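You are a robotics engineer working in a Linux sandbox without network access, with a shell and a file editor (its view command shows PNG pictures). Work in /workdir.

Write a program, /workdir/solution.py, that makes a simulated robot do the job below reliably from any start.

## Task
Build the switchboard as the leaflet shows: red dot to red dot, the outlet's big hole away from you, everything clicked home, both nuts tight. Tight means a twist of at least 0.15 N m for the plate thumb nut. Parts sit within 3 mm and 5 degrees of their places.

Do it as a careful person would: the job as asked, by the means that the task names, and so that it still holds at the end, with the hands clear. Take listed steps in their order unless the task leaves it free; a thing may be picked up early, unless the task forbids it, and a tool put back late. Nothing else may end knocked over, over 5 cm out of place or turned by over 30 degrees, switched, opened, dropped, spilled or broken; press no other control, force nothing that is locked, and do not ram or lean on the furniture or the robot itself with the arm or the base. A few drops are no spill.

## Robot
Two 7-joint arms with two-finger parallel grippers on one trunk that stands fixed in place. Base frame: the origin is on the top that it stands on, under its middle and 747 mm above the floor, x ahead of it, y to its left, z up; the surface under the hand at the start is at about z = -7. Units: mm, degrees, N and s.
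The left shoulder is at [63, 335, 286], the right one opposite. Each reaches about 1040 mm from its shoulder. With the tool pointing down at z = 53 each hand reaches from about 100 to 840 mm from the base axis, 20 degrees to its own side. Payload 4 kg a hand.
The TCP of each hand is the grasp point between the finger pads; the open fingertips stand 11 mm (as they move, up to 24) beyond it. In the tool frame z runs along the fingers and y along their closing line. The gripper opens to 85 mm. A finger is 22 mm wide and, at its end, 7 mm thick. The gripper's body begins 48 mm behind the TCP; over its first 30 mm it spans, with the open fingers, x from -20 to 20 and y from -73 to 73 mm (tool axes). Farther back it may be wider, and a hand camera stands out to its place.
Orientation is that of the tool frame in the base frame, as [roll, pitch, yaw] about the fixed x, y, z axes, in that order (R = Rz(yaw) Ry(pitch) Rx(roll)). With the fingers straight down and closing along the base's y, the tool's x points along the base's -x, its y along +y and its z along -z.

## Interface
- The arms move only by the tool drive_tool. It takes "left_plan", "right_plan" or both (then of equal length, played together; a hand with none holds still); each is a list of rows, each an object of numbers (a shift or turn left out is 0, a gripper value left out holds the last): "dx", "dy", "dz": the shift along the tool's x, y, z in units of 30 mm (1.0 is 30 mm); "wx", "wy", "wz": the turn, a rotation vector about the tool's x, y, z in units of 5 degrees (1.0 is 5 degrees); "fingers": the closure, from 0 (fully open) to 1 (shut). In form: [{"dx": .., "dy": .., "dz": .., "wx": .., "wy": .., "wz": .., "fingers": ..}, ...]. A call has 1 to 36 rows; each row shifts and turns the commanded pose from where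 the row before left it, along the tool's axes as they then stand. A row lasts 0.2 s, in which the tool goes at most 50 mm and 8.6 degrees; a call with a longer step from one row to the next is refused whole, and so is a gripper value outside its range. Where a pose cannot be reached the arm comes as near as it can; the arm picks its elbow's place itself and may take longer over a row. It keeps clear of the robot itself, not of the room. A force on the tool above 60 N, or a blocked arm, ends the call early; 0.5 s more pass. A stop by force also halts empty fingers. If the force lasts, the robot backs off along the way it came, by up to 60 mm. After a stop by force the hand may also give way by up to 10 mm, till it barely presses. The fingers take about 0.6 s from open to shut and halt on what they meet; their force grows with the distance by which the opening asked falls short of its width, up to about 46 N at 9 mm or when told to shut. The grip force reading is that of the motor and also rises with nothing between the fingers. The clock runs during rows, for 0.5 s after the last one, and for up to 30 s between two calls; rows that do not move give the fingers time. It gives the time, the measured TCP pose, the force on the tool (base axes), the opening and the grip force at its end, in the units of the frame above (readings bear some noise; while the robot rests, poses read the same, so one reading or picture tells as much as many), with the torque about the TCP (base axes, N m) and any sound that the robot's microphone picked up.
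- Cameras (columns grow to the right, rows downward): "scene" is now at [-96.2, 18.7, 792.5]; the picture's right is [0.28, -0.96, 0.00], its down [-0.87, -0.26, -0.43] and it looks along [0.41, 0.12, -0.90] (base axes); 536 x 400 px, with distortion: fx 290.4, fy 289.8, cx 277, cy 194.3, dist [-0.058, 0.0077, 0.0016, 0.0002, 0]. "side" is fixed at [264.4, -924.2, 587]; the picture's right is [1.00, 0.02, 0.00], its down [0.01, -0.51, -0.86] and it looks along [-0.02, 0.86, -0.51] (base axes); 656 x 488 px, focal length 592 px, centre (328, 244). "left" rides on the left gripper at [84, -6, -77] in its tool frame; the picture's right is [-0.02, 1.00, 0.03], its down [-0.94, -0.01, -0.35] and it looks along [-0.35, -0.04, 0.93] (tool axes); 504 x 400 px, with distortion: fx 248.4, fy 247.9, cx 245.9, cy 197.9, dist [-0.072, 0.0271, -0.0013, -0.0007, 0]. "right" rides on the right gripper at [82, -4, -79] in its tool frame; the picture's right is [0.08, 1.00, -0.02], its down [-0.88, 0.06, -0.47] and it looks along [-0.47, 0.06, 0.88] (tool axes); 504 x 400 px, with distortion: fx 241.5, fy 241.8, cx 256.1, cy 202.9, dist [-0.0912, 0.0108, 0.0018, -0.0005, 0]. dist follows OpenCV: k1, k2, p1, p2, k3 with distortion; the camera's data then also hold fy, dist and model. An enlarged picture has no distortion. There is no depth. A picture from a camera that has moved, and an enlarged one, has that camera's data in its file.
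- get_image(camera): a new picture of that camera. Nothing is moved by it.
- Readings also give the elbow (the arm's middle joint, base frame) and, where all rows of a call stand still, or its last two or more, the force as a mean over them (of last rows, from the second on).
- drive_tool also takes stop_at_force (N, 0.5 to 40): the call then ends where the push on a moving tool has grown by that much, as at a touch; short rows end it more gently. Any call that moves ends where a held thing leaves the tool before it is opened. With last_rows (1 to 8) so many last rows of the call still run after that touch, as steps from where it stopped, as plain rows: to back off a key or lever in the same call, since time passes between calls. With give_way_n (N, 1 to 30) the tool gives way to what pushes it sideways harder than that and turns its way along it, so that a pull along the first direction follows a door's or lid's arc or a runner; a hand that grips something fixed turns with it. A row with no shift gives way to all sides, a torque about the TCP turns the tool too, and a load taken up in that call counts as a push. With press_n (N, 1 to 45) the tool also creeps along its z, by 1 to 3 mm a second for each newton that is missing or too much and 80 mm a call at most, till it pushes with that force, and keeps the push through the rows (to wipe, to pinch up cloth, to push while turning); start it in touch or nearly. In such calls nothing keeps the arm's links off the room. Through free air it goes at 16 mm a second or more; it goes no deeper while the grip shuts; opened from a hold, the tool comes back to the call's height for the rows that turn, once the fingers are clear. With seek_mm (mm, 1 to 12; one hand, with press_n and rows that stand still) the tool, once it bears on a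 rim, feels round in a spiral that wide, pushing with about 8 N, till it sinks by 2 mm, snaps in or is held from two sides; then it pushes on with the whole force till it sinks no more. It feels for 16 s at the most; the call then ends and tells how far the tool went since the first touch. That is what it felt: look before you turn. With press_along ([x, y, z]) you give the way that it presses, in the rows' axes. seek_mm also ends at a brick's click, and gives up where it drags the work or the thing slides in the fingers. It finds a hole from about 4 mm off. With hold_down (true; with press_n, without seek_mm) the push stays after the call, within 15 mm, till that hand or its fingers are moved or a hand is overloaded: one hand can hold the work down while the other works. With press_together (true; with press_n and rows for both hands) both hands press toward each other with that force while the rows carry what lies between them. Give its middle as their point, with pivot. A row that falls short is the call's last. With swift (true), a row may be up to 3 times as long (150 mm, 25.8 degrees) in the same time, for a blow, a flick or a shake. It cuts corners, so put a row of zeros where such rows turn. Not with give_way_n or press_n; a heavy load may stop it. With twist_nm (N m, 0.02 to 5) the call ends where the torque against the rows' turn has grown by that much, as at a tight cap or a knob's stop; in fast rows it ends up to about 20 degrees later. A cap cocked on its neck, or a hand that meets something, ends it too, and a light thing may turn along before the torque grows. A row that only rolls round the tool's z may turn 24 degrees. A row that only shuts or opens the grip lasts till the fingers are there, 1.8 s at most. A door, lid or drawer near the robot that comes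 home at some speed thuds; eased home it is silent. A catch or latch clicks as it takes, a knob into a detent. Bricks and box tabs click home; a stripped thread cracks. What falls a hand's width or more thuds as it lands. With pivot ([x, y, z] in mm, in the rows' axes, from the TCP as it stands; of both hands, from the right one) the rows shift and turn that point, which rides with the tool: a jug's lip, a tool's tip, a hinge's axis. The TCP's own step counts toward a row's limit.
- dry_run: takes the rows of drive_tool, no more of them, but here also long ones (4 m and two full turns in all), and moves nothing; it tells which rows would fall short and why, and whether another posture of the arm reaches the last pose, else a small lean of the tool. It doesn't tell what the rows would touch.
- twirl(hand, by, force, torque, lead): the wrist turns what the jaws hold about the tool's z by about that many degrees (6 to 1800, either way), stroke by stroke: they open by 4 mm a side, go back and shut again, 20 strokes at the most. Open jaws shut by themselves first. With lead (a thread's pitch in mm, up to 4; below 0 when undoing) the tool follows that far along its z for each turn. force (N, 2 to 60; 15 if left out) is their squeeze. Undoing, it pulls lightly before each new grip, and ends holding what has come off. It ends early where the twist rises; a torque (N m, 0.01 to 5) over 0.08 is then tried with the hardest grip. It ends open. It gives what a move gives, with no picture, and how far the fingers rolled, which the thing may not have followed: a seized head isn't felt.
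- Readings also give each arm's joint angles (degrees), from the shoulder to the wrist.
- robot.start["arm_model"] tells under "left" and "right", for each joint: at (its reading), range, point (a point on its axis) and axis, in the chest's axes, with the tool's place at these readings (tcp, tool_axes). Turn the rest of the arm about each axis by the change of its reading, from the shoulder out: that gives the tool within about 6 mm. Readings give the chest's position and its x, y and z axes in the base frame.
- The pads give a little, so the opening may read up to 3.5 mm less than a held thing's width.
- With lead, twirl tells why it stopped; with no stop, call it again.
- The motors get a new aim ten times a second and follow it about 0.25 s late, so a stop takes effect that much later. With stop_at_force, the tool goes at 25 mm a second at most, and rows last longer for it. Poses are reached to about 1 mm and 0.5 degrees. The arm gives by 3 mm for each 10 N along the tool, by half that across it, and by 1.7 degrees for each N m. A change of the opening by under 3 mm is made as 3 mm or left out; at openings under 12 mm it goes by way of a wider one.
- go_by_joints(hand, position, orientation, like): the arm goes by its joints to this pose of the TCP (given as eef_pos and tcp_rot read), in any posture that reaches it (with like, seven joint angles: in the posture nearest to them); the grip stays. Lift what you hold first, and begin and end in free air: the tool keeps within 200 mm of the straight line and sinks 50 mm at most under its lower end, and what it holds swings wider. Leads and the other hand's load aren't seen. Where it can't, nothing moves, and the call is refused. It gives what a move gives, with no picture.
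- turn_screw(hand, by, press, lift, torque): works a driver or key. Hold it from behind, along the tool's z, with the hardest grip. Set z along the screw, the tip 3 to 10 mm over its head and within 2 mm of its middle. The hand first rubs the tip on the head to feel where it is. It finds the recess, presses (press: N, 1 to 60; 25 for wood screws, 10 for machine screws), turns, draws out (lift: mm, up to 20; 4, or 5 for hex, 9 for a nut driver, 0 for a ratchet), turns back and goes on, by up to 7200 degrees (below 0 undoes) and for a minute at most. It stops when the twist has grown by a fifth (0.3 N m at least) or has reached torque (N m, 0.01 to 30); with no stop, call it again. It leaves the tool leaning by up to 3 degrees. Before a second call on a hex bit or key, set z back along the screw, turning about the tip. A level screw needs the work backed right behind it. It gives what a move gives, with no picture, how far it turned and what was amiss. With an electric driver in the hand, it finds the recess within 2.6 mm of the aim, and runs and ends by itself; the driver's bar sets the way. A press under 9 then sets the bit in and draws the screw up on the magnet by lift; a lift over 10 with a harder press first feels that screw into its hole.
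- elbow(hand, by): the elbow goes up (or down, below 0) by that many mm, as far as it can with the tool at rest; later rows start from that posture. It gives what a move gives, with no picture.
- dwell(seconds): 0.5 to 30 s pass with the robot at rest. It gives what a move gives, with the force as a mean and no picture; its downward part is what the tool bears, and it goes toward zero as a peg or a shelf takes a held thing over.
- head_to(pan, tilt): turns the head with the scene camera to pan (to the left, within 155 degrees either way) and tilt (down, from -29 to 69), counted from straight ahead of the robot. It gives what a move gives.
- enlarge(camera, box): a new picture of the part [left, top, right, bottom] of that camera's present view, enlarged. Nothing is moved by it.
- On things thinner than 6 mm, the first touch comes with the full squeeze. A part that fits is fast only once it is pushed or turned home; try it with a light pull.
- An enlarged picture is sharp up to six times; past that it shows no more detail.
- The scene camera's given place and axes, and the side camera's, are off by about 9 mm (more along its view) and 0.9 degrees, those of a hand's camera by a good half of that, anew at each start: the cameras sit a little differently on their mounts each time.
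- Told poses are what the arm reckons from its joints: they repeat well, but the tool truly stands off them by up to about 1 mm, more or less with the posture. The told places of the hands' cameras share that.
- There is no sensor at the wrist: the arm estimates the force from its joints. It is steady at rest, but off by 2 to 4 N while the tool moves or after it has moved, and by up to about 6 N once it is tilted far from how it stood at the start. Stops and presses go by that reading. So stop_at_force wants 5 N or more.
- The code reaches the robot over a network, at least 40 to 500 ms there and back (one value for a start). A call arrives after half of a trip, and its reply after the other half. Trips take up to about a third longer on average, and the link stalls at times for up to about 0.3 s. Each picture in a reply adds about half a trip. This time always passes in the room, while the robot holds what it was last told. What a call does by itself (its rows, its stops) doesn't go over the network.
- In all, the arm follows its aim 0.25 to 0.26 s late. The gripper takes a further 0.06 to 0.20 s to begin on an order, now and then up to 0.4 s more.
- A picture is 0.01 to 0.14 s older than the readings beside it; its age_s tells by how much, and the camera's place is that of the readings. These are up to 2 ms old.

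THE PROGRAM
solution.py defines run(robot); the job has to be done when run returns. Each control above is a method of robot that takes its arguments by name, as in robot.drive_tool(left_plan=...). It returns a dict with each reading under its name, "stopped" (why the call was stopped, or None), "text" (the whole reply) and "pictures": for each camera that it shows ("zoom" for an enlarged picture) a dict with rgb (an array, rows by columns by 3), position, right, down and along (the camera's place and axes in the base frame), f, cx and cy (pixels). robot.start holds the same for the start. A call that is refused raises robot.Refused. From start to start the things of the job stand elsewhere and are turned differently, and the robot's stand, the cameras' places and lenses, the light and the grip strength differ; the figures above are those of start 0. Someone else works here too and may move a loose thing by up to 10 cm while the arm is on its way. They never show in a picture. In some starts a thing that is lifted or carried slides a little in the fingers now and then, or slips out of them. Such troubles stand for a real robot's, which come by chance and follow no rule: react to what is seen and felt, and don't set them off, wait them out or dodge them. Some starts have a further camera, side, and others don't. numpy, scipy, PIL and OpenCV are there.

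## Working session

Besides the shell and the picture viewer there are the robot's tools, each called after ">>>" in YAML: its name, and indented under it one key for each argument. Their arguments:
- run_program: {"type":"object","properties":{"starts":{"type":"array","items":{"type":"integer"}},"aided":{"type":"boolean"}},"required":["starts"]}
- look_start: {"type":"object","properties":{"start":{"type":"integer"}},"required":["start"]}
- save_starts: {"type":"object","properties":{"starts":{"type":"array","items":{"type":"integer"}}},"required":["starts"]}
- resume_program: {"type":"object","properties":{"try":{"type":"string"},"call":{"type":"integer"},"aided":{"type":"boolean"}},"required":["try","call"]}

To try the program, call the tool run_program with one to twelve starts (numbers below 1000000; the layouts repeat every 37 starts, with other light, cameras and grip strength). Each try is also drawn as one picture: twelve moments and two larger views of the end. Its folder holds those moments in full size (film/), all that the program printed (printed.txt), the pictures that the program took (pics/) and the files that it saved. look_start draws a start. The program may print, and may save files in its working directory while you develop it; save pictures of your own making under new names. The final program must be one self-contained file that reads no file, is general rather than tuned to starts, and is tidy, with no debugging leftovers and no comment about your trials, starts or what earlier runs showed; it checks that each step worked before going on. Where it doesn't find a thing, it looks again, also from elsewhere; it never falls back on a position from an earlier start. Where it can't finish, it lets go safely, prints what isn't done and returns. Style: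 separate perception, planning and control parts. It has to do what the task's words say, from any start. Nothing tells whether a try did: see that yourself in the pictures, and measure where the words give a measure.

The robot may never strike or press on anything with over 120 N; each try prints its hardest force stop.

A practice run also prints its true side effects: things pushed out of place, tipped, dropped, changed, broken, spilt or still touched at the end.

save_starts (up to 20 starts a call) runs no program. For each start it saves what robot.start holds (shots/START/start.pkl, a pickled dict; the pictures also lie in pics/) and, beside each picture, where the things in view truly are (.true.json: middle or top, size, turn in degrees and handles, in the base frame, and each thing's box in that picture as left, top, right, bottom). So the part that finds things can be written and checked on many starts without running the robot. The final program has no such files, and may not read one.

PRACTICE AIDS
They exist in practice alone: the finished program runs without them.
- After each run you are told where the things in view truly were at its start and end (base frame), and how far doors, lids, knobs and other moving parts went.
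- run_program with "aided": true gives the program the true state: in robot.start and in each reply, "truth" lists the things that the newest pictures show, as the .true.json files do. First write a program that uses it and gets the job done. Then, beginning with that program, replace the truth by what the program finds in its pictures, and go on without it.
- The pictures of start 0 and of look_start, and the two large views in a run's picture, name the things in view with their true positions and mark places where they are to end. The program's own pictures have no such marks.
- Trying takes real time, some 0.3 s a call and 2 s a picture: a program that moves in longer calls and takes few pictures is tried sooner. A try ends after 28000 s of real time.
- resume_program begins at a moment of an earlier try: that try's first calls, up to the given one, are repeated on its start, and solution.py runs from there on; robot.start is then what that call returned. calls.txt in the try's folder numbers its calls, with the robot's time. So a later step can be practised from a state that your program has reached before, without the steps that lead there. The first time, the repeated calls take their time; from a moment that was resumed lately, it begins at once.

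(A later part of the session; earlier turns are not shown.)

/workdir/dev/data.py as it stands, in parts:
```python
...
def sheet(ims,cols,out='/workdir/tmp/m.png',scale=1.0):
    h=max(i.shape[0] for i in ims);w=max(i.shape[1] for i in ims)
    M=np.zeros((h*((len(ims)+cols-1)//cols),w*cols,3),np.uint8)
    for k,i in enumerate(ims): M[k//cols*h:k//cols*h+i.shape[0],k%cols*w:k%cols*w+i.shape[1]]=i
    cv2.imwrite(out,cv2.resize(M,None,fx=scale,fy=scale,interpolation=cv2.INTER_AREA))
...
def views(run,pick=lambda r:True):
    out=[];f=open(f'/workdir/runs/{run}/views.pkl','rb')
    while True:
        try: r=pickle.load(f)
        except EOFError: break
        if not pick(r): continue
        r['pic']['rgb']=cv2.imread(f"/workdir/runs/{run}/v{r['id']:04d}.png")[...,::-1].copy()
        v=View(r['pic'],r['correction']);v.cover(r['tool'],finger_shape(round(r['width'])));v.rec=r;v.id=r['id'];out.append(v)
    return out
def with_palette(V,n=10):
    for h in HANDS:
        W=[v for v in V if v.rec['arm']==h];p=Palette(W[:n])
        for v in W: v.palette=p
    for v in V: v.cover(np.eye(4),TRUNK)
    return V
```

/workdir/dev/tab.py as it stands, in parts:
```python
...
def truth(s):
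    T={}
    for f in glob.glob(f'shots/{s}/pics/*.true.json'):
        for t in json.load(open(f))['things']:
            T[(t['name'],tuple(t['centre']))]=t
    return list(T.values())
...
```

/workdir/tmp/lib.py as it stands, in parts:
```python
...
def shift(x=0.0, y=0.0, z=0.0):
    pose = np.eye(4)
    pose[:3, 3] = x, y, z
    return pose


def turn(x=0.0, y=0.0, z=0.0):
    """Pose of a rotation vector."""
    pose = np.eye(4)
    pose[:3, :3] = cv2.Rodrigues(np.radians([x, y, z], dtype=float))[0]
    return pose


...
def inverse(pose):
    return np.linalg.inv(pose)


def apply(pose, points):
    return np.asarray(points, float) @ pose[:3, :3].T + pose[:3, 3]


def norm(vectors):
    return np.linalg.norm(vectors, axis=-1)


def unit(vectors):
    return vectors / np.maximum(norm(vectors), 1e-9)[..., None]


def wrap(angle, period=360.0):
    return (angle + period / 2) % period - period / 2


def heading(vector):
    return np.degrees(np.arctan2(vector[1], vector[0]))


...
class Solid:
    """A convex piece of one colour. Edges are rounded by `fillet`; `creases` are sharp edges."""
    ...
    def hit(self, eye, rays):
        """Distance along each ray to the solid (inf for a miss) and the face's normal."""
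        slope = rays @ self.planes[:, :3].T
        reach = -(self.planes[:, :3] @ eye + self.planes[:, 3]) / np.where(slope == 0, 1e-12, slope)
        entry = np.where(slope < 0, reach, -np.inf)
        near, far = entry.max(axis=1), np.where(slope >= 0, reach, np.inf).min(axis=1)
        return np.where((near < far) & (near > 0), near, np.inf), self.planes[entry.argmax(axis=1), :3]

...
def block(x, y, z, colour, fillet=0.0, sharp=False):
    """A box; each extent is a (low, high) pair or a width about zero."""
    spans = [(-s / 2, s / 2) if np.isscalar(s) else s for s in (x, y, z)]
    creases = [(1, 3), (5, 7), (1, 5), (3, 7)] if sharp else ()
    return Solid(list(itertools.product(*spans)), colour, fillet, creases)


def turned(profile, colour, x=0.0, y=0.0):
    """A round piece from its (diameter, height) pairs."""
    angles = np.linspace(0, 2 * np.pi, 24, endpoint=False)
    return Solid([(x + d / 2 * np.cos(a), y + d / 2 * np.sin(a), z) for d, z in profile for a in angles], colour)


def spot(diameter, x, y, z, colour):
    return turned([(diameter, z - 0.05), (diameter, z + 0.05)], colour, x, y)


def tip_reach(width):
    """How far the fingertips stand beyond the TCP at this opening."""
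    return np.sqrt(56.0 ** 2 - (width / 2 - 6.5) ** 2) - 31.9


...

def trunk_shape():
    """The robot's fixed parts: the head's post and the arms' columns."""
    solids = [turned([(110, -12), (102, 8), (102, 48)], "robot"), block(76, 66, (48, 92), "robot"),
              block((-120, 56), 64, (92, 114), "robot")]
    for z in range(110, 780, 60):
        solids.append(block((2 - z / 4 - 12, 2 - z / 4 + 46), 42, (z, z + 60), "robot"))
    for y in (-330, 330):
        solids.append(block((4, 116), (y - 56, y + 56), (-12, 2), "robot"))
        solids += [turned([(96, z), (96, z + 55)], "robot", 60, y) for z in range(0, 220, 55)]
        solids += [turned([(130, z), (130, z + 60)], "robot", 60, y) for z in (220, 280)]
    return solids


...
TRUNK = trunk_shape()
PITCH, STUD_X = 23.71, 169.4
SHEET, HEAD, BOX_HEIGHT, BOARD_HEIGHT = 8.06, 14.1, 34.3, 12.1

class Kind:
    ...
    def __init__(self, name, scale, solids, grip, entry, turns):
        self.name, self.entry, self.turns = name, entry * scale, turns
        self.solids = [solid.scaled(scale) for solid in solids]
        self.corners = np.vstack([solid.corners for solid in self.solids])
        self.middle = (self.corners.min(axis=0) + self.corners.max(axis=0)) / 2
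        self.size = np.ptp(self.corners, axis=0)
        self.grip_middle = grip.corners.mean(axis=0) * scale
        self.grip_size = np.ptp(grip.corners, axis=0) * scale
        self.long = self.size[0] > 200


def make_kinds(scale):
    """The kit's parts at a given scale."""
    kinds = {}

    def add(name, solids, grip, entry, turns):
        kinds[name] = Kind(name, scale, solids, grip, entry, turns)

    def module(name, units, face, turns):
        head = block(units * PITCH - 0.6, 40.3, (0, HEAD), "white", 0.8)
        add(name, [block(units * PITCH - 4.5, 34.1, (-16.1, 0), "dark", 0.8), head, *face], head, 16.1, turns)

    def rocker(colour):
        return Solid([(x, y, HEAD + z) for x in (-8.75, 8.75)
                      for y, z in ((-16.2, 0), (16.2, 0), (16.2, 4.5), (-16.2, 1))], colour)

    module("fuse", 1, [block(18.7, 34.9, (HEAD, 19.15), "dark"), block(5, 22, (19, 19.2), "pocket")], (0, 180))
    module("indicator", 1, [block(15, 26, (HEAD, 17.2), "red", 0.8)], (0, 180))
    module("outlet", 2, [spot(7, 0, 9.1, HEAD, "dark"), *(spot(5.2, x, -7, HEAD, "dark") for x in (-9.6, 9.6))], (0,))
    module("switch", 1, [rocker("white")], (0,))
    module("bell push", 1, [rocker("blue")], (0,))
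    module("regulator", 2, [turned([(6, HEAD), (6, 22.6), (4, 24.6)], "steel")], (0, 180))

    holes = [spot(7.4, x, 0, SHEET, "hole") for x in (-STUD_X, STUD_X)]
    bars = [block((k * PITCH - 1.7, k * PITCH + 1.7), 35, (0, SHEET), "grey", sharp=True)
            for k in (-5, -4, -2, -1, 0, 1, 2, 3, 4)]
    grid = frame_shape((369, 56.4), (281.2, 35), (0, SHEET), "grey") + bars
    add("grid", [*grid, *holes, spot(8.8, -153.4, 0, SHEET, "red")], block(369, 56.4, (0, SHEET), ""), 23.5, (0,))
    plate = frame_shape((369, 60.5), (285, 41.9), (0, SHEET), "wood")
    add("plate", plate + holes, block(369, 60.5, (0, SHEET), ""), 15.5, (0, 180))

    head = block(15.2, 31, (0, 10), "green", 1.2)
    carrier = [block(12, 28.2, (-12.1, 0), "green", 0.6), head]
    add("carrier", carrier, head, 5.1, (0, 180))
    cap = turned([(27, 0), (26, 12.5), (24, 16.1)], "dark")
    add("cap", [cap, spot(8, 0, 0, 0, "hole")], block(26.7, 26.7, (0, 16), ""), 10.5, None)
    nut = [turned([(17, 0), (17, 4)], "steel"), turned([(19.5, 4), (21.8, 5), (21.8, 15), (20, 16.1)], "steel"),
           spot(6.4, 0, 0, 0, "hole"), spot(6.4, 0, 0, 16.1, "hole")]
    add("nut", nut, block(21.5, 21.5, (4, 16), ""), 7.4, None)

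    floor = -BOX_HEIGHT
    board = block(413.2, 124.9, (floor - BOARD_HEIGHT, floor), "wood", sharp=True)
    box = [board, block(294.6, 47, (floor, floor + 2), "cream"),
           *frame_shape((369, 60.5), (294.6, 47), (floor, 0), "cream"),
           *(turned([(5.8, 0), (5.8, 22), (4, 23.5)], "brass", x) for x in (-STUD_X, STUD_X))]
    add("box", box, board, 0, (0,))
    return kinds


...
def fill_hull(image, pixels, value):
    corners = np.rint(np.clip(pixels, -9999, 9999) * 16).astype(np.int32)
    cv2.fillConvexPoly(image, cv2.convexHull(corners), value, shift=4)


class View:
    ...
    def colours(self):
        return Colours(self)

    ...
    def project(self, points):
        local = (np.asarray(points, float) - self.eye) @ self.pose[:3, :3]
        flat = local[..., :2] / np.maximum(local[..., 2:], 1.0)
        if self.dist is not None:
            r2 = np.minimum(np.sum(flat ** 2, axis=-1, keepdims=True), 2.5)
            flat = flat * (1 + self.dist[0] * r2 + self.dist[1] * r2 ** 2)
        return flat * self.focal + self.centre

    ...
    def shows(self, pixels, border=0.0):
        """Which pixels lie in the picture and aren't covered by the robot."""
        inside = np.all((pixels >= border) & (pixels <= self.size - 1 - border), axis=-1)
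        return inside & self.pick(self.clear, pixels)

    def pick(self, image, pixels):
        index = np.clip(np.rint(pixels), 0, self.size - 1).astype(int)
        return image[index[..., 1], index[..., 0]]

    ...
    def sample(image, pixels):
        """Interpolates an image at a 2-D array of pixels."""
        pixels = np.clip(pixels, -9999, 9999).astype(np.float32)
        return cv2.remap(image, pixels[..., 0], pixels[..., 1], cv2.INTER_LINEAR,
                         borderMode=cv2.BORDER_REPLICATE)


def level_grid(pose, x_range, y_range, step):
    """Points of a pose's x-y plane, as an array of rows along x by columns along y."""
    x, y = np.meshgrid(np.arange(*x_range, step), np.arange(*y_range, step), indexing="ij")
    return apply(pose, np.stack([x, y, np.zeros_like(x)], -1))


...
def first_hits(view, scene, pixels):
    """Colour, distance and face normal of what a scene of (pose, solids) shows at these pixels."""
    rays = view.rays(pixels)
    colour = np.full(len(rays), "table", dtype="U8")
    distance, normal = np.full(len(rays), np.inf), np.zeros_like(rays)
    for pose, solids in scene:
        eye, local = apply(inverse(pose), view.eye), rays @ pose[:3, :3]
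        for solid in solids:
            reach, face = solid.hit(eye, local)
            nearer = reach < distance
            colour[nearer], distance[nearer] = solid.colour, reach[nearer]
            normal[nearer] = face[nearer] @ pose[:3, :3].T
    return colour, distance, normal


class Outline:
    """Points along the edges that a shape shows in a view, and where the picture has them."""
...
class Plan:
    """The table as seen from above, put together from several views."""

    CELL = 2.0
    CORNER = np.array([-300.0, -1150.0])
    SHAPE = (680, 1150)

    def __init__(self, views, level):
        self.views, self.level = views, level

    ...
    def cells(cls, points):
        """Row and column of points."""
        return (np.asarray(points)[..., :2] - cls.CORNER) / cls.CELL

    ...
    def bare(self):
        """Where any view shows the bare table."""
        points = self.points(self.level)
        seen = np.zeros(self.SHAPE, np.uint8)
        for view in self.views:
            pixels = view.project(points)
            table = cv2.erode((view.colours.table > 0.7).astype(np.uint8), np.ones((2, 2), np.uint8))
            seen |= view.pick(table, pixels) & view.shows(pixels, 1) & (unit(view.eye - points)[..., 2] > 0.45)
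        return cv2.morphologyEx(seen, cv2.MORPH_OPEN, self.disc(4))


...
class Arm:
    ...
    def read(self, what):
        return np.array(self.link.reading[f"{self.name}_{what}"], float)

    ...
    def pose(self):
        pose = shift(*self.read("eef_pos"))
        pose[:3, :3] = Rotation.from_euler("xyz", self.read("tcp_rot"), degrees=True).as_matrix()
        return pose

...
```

View /workdir/tmp/m.png

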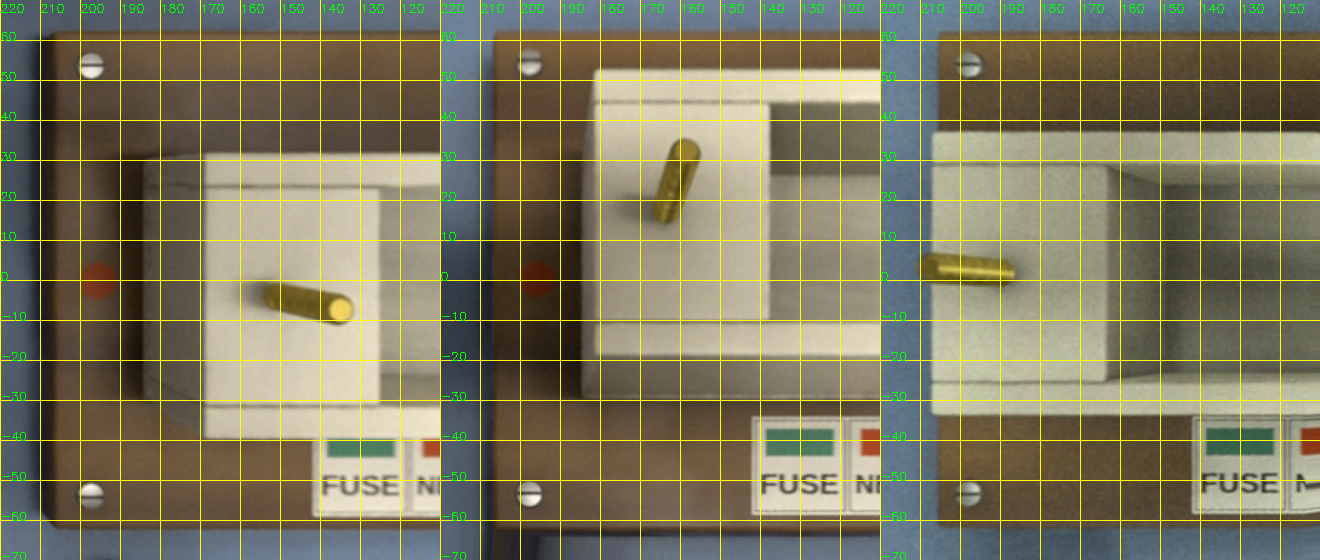

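```bash
cd /workdir && python3 - <<'E'
import re
p='src/b_solid.py';s=open(p).read()
a=s.index('def tip_reach');b=s.index('def trunk_shape')
s=s[:a]+'''def skin(solids, spacing):
    """Points on the corners, edges and faces of solids, about that far apart."""
    points = [solid.corners for solid in solids]
    for solid in solids:
        for triangle in solid.corners[ConvexHull(solid.corners).simplices]:
            count = int(np.ceil(norm(triangle - np.roll(triangle, 1, axis=0)).max() / spacing * 1.5))
            shares = np.array([(i, j, count - i - j) for i in range(count + 1) for j in range(count + 1 - i)])
            points.append(shares[np.argsort(shares.min(axis=1))] @ triangle / count)
    points = np.vstack(points)
    return points[np.unique(np.rint(points / spacing), axis=0, return_index=True)[1]]


def tip_reach(width):
    """How far the fingertips stand beyond the TCP at this opening."""
    return np.sqrt(56.0 ** 2 - (width / 2 - 6.5) ** 2) - 31.9


@functools.cache
def finger_shape(width, slack=0.0):
    """Pads, their backs, and two pairs of knuckles, in the tool frame."""
    tip, half = tip_reach(width), width / 2
    return [block(depth + 2 * slack, sorted((side * (half + inner - slack), side * (half + outer + slack))),
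                  (tip - back - slack, tip - front + slack), "dark")
            for depth, inner, outer, front, back in ((22, 0, 7, 0, 37), (15, 7, 13, 7, 42),
                                                     (39, 1, 14, 36, 50), (39, 0, 32, 42, 64))
            for side in (-1, 1)]


@functools.cache
def hand_points(width):
    """Points of the fingers, and of the rest of the hand with its camera, in the tool frame."""
    fingers = finger_shape(width)
    body = [block(40, 112 + width / 2.5, (-85, -48), "dark"), turned([(70, -84), (88, -98), (90, -165)], "dark"),
            block((-47, -20), 34, (-118, -80), "dark"), block((30, 72), 92, (-160, -135), "dark"),
            Solid([(x, y, z) for y in (-18, 18) for x, z in ((40, -108), (66, -75), (92, -64), (102, -90))], "dark")]
    return skin(fingers[:4], 5.0), skin(fingers[4:] + body, 13.0)


'''+s[b:]
s=s.replace('''        self.long = self.size[0] > 200
''','''        self.long = self.size[0] > 200

    @functools.cached_property
    def skin(self):
        return skin(self.solids, 9.0)


class Part:
    """One thing of the kit and where it is."""

    def __init__(self, kind, pose):
        self.kind, self.pose, self.fitted = kind, pose, False

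    @property
    def middle(self):
        return apply(self.pose, self.kind.middle)

    @property
    def corners(self):
        return apply(self.pose, self.kind.corners)
''')
s=s.replace('''        add(name, [block(units * PITCH - 4.5, 34.1, (-16.1, 0), "dark", 0.8), head, *face], head, 16.1, turns)''',
'''        body = block(units * PITCH - 4.5, 34.1, (-16.1, 0), "dark", 0.8)
        add(name, [body, head, *face], head, 16.1, turns)''')
s=s.replace('''    box = [board, block(294.6, 47, (floor, floor + 2), "cream"),''','''    box = [board, block(294.6, 47, (floor, floor + 2), "cream"), spot(8.8, -DOT_X["box"], 0, floor, "red"),
           block(12 * PITCH, (-58.5, -34.5), (floor, floor + 0.1), "print"),''')
s=s.replace('spot(8.8, -153.4, 0, SHEET, "red")], block','spot(8.8, -DOT_X["grid"], 0, SHEET, "red")],\n        block')
s=s.replace('PITCH, STUD_X = 23.71, 169.4\n','PITCH, STUD_X, LETTERING_Y = 23.71, 169.4, -51.0\nDOT_X = {"box": 195.7, "grid": 153.4}\n')
open(p,'w').write(s)

p='src/a_head.py';s=open(p).read()
s=s.replace('''def apply(pose, points):
    return np.asarray(points, float) @ pose[:3, :3].T + pose[:3, 3]
''','''def apply(pose, points):
    """Points moved by a pose, or by each of a stack of poses."""
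    if pose.ndim == 2:
        return np.asarray(points, float) @ pose[:3, :3].T + pose[:3, 3]
    return points @ pose[:, :3, :3].transpose(0, 2, 1) + pose[:, None, :3, 3]
''')
open(p,'w').write(s)

p='src/e_fit.py';s=open(p).read()
a=s.index('    for pose, solids in scene:');b=s.index('    return colour, distance, normal')
s=s[:a]+'''    for pose, solids in scene:
        eye, local = apply(inverse(pose), view.eye), rays @ pose[:3, :3]
        for solid in solids:
            corners = view.project(apply(pose, solid.corners))
            near = np.flatnonzero(np.all((pixels >= corners.min(axis=0)) & (pixels <= corners.max(axis=0)), axis=1))
            if len(near):
                reach, face = solid.hit(eye, local[near])
                nearer = reach < distance[near]
                hits = near[nearer]
                colour[hits], distance[hits], normal[hits] = solid.colour, reach[nearer], face[nearer] @ pose[:3, :3].T
'''+s[b:]
open(p,'w').write(s)
E
cat > src/f_survey.py <<'E'


class Plan:
    """The table as seen from above, put together from several views."""

    CELL = 2.0
    CORNER = np.array([-300.0, -1150.0])
    SHAPE = (680, 1150)

    def __init__(self, views, level):
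        self.level = level
        shares = self.blend(views, self.points(level + 12), lambda view: [view.colours.table, view.colours.wood, 1])
        self.table, self.wood, self.other = shares[0], shares[1], shares[2] - shares[0] - shares[1]
        self.bare = self._bare(views)
        self.top = self.footprint(self.points()[largest_piece(self.bare)][::7])

    @classmethod
    def cells(cls, points):
        """Row and column of points."""
        return (np.asarray(points)[..., :2] - cls.CORNER) / cls.CELL

    @classmethod
    def at(cls, layer, points):
        """What a layer holds under points."""
        cells = np.clip(cls.cells(points) + 0.5, 0, np.subtract(cls.SHAPE, 1)).astype(int)
        return layer[cells[..., 0], cells[..., 1]]

    @classmethod
    def points(cls, z=0.0):
        return level_grid(shift(*cls.CORNER, z), *((0, count * cls.CELL) for count in cls.SHAPE), cls.CELL)

    @classmethod
    def footprint(cls, points):
        mask = np.zeros(cls.SHAPE, np.uint8)
        fill_hull(mask, cls.cells(points)[:, ::-1], 1)
        return mask > 0

    @classmethod
    def depth_in(cls, mask):
        """How many mm each cell lies inside a mask."""
        return cv2.distanceTransform(mask.astype(np.uint8), cv2.DIST_L2, 5) * cls.CELL

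    @classmethod
    def grown(cls, mask, by):
        """A mask grown by so many mm, or shrunk if that is below 0."""
        return cls.depth_in(~mask) <= by if by > 0 else cls.depth_in(mask) > -by

    @staticmethod
    def blend(views, points, layers_of):
        """What layers of the views show at these points, trusting steep views most; 0 where unseen."""
        total, trust = 0.0, 0.0
        for view in views:
            pixels, clear = view.project(points), view.clear.astype(np.float32)
            weight = view.shows(pixels, 1) * unit(view.eye - points)[..., 2] ** 8
            shown = view.sample(np.dstack([layer * clear for layer in layers_of(view)] + [clear]), pixels)
            total = total + np.moveaxis(shown[..., :-1], -1, 0) * weight
            trust = trust + shown[..., -1] * weight
        return np.where(trust > 0.02, total / (trust + 1e-9), 0).astype(np.float32)

    def _bare(self, views):
        """Where any view shows the bare table."""
        points = self.points(self.level)
        seen = np.zeros(self.SHAPE, bool)
        for view in views:
            pixels = view.project(points)
            table = ndimage.binary_erosion(view.colours.table > 0.7, np.ones((2, 2)))
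            seen |= view.pick(table, pixels) & view.shows(pixels, 1) & (unit(view.eye - points)[..., 2] > 0.45)
        return self.grown(self.grown(seen, -4), 4)

    def locate(self, kind, taken=()):
        """How well a long thing's top view matches at best, and its pose there, at height 0."""
        free = self.top.copy()
        for part in taken:
            free &= ~self.footprint(part.corners)
        layers = [cv2.pyrDown(layer * free) for layer in (self.table, self.wood, self.other)]
        half = int(kind.size[0] / self.CELL / 4) + 8
        best = (-np.inf, None)
        for yaw in np.arange(-180.0, 0.0, 1.5):
            drawing = np.zeros((4 * half + 1,) * 2, np.uint8)
            for solid in kind.solids:
                cells = apply(turn(z=yaw), solid.corners)[:, 1::-1] / self.CELL + 2 * half
                fill_hull(drawing, cells, 1 if solid.colour == "wood" else 2)
            solid, around = drawing > 0, self.grown(drawing > 0, 14) & (drawing == 0)
            patterns = [around / around.sum(), (drawing == 1) / solid.sum(), (drawing == 2) / solid.sum()]
            score = sum(cv2.filter2D(layer, -1, 4 * cv2.pyrDown(pattern), borderType=cv2.BORDER_CONSTANT)
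                        for layer, pattern in zip(layers, patterns)) - 1
            if score.max() > best[0]:
                cell = np.unravel_index(score.argmax(), score.shape)
                best = (score.max(), shift(*(self.CORNER + 2 * self.CELL * np.array(cell))) @ turn(z=yaw))
        return best

    def furniture(self, known):
        """Heights of what isn't of the kit: rests, leaflet, clutter, the wall and the robot's trunk."""
        explained = ~self.grown(self.top, -15)
        for corners in [part.corners for part in known] + [solid.corners for solid in TRUNK]:
            explained |= self.footprint(corners)
        explained = self.grown(explained, 5)
        x = self.points()[..., 0]
        beyond = self.depth_in(~self.top)
        wall = (beyond > 0) & (x > x[self.top].max() - 200)
        heights = np.where(wall, 700, np.clip(2 * (beyond - 100), 0, 250)).astype(np.float32)
        heights[(self.wood > 0.4) & ~explained] = 11
        bulky = self.grown(self.grown(~self.bare & ~explained & (x > 200), -30), 45) & ~self.bare
        pieces, count = ndimage.label(bulky & ~explained)
        for piece in range(1, count + 1):
            heights = np.maximum(heights, self._bulk_heights(self.points()[pieces == piece]))
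        return stand_on(heights + np.float32(self.level), np.eye(4), TRUNK)

    def _bulk_heights(self, points):
        """A wide thing is taken to slope up from its front edge, like the leaflet; a small one is a lump."""
        area = self.grown(self.footprint(points), 6)
        if np.ptp(points[:, 1]) < 250:
            return area * np.float32(100 if len(points) > 700 else 0)
        normals = np.array([turn(z=angle)[:3, 0] for angle in range(-50, 51)])
        reach = points @ normals.T
        front = np.percentile(reach, 0.5, axis=0)
        best = np.argmax(np.sum(reach < front + 10, axis=0))
        return (area * np.clip(1.6 * (self.points() @ normals[best] - front[best] + 10), 0, 280)).astype(np.float32)


def largest_piece(mask):
    pieces, _ = ndimage.label(mask)
    return pieces == np.argmax(np.bincount(pieces.ravel())[1:]) + 1


def stand_on(heights, pose, solids):
    """Raises a plan of heights to the tops of these solids."""
    for solid in solids:
        corners = apply(pose, solid.corners)
        cells = Plan.cells(corners)
        low = np.maximum(cells.min(axis=0).astype(int), 0)
        high = np.maximum(cells.max(axis=0).astype(int) + 2, 0)
        patch = heights[low[0]:high[0], low[1]:high[1]]
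        if patch.size:
            tops = np.full(patch.shape, -np.inf, np.float32)
            fill_hull(tops, (cells - low)[:, ::-1], float(corners[:, 2].max()))
            np.maximum(patch, tops, out=patch)
    return heights


def red_dot_first(views, part):
    """A long part's pose, turned so that its red dot lies where its shape has it."""
    dot = next(solid for solid in part.kind.solids if solid.colour == "red").corners.mean(axis=0)
    ring = np.array([turn(z=angle)[:3, 0] for angle in range(0, 360, 30)])

    def redness(pose):
        steps = []
        for view in views:
            pixels = view.project(apply(pose, dot + np.array([2.0, 7.0])[:, None, None] * ring))
            if view.shows(pixels, 1).all():
                inner, outer = np.median(view.sample(view.colours.green + view.colours.blue / 2, pixels), axis=1)
                steps.append(outer - inner)
        return np.percentile(steps, 75) if steps else 0.1

    return max((part.pose, part.pose @ turn(z=180)), key=redness)
E
cat > dev/t9.py <<'E'
from data import *
from tab import truth
ims=[]
for s in (0,1,4,5,7,12,14,16):
    V=with_palette(views(f'015_start{s}'));t=time.time()
    P=Plan(V,-5);t1=time.time()
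    R=[(P.locate(make_kinds(k)['box']),k) for k in (0.93,1,1.07)]
    (sc,B),k=max(R,key=lambda r:r[0][0]);K=make_kinds(k);t2=time.time()
    box=Part(K['box'],shift(z=41)@B);known=[box];T=truth(s);o=''
    for n,tn in (('grid','module grid'),('plate','face plate')):
        sg,G=P.locate(K[n],known);p=Part(K[n],shift(z=3)@G);known.append(p);tt=[x for x in T if x['name']==tn][0]
        o+=f" {n} {sg:.2f} {G[:2,3]-tt['centre'][:2]} {wrap(heading(G[:3,0])-tt['yaw'],180):.0f}"
    t3=time.time();H=P.furniture(known)
    print(s,f'{t1-t:.1f} {t2-t1:.1f} {time.time()-t3:.1f}',[round(float(r[0][0]),2) for r in R],round(tt['size'][0]/369,2),B[:2,3],o)
    for p in known: stand_on(H,p.pose,p.kind.solids)
    im=cv2.applyColorMap((np.sqrt((H+5).clip(0,400))*12.7).astype(np.uint8),cv2.COLORMAP_JET)
    ims.append((im*0.7+P.other.clip(0,1)[...,None]*70).astype(np.uint8)[::-1,::-1])
sheet(ims,3,scale=0.5)
E
export OMP_NUM_THREADS=1 OPENBLAS_NUM_THREADS=1; cat src/[a-z]_*.py > tmp/lib.py; sed -i "s/finger_shape(round(r\['width'\]))/finger_shape(round(r['width']),3.0)/" dev/data.py; python3 dev/t9.py
```

```text
0 3.3 8.9 0.2 [0.38, 0.56, 0.6] 1.0 [272.  74.]  grid 0.36 [-6. -5.] 0 plate 0.22 [-3. -2.] 0
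1 3.3 9.0 0.2 [0.53, 0.61, 0.57] 0.94 [ 320. -114.]  grid 0.30 [-5. -4.] 0 plate 0.31 [ 3. -7.] -1
4 3.4 9.2 0.1 [0.26, 0.35, 0.6] 1.04 [ 320. -210.]  grid 0.51 [0. 1.] -0 plate 0.46 [2. 1.] 2
5 3.3 8.8 0.1 [0.28, 0.56, 0.65] 1.0 [316. -50.]  grid 0.38 [ 1. -3.] -0 plate 0.32 [ 2. -3.] 0
7 3.3 8.6 0.1 [0.25, 0.38, 0.57] 1.05 [268. -74.]  grid 0.46 [1. 1.] 0 plate 0.18 [-5.  3.] 0
12 3.1 8.3 0.1 [0.43, 0.65, 0.62] 0.96 [ 296. -234.]  grid 0.41 [1. 4.] -0 plate 0.34 [2. 4.] 0
14 3.0 8.0 0.1 [0.27, 0.47, 0.62] 1.0 [236. -22.]  grid 0.51 [0. 8.] 0 plate 0.39 [ 1. -6.] 0
16 2.9 7.8 0.1 [0.48, 0.51, 0.46] 0.94 [ 292. -170.]  grid 0.30 [-7. -5.] -1 plate 0.24 [-6. -5.] 2
```

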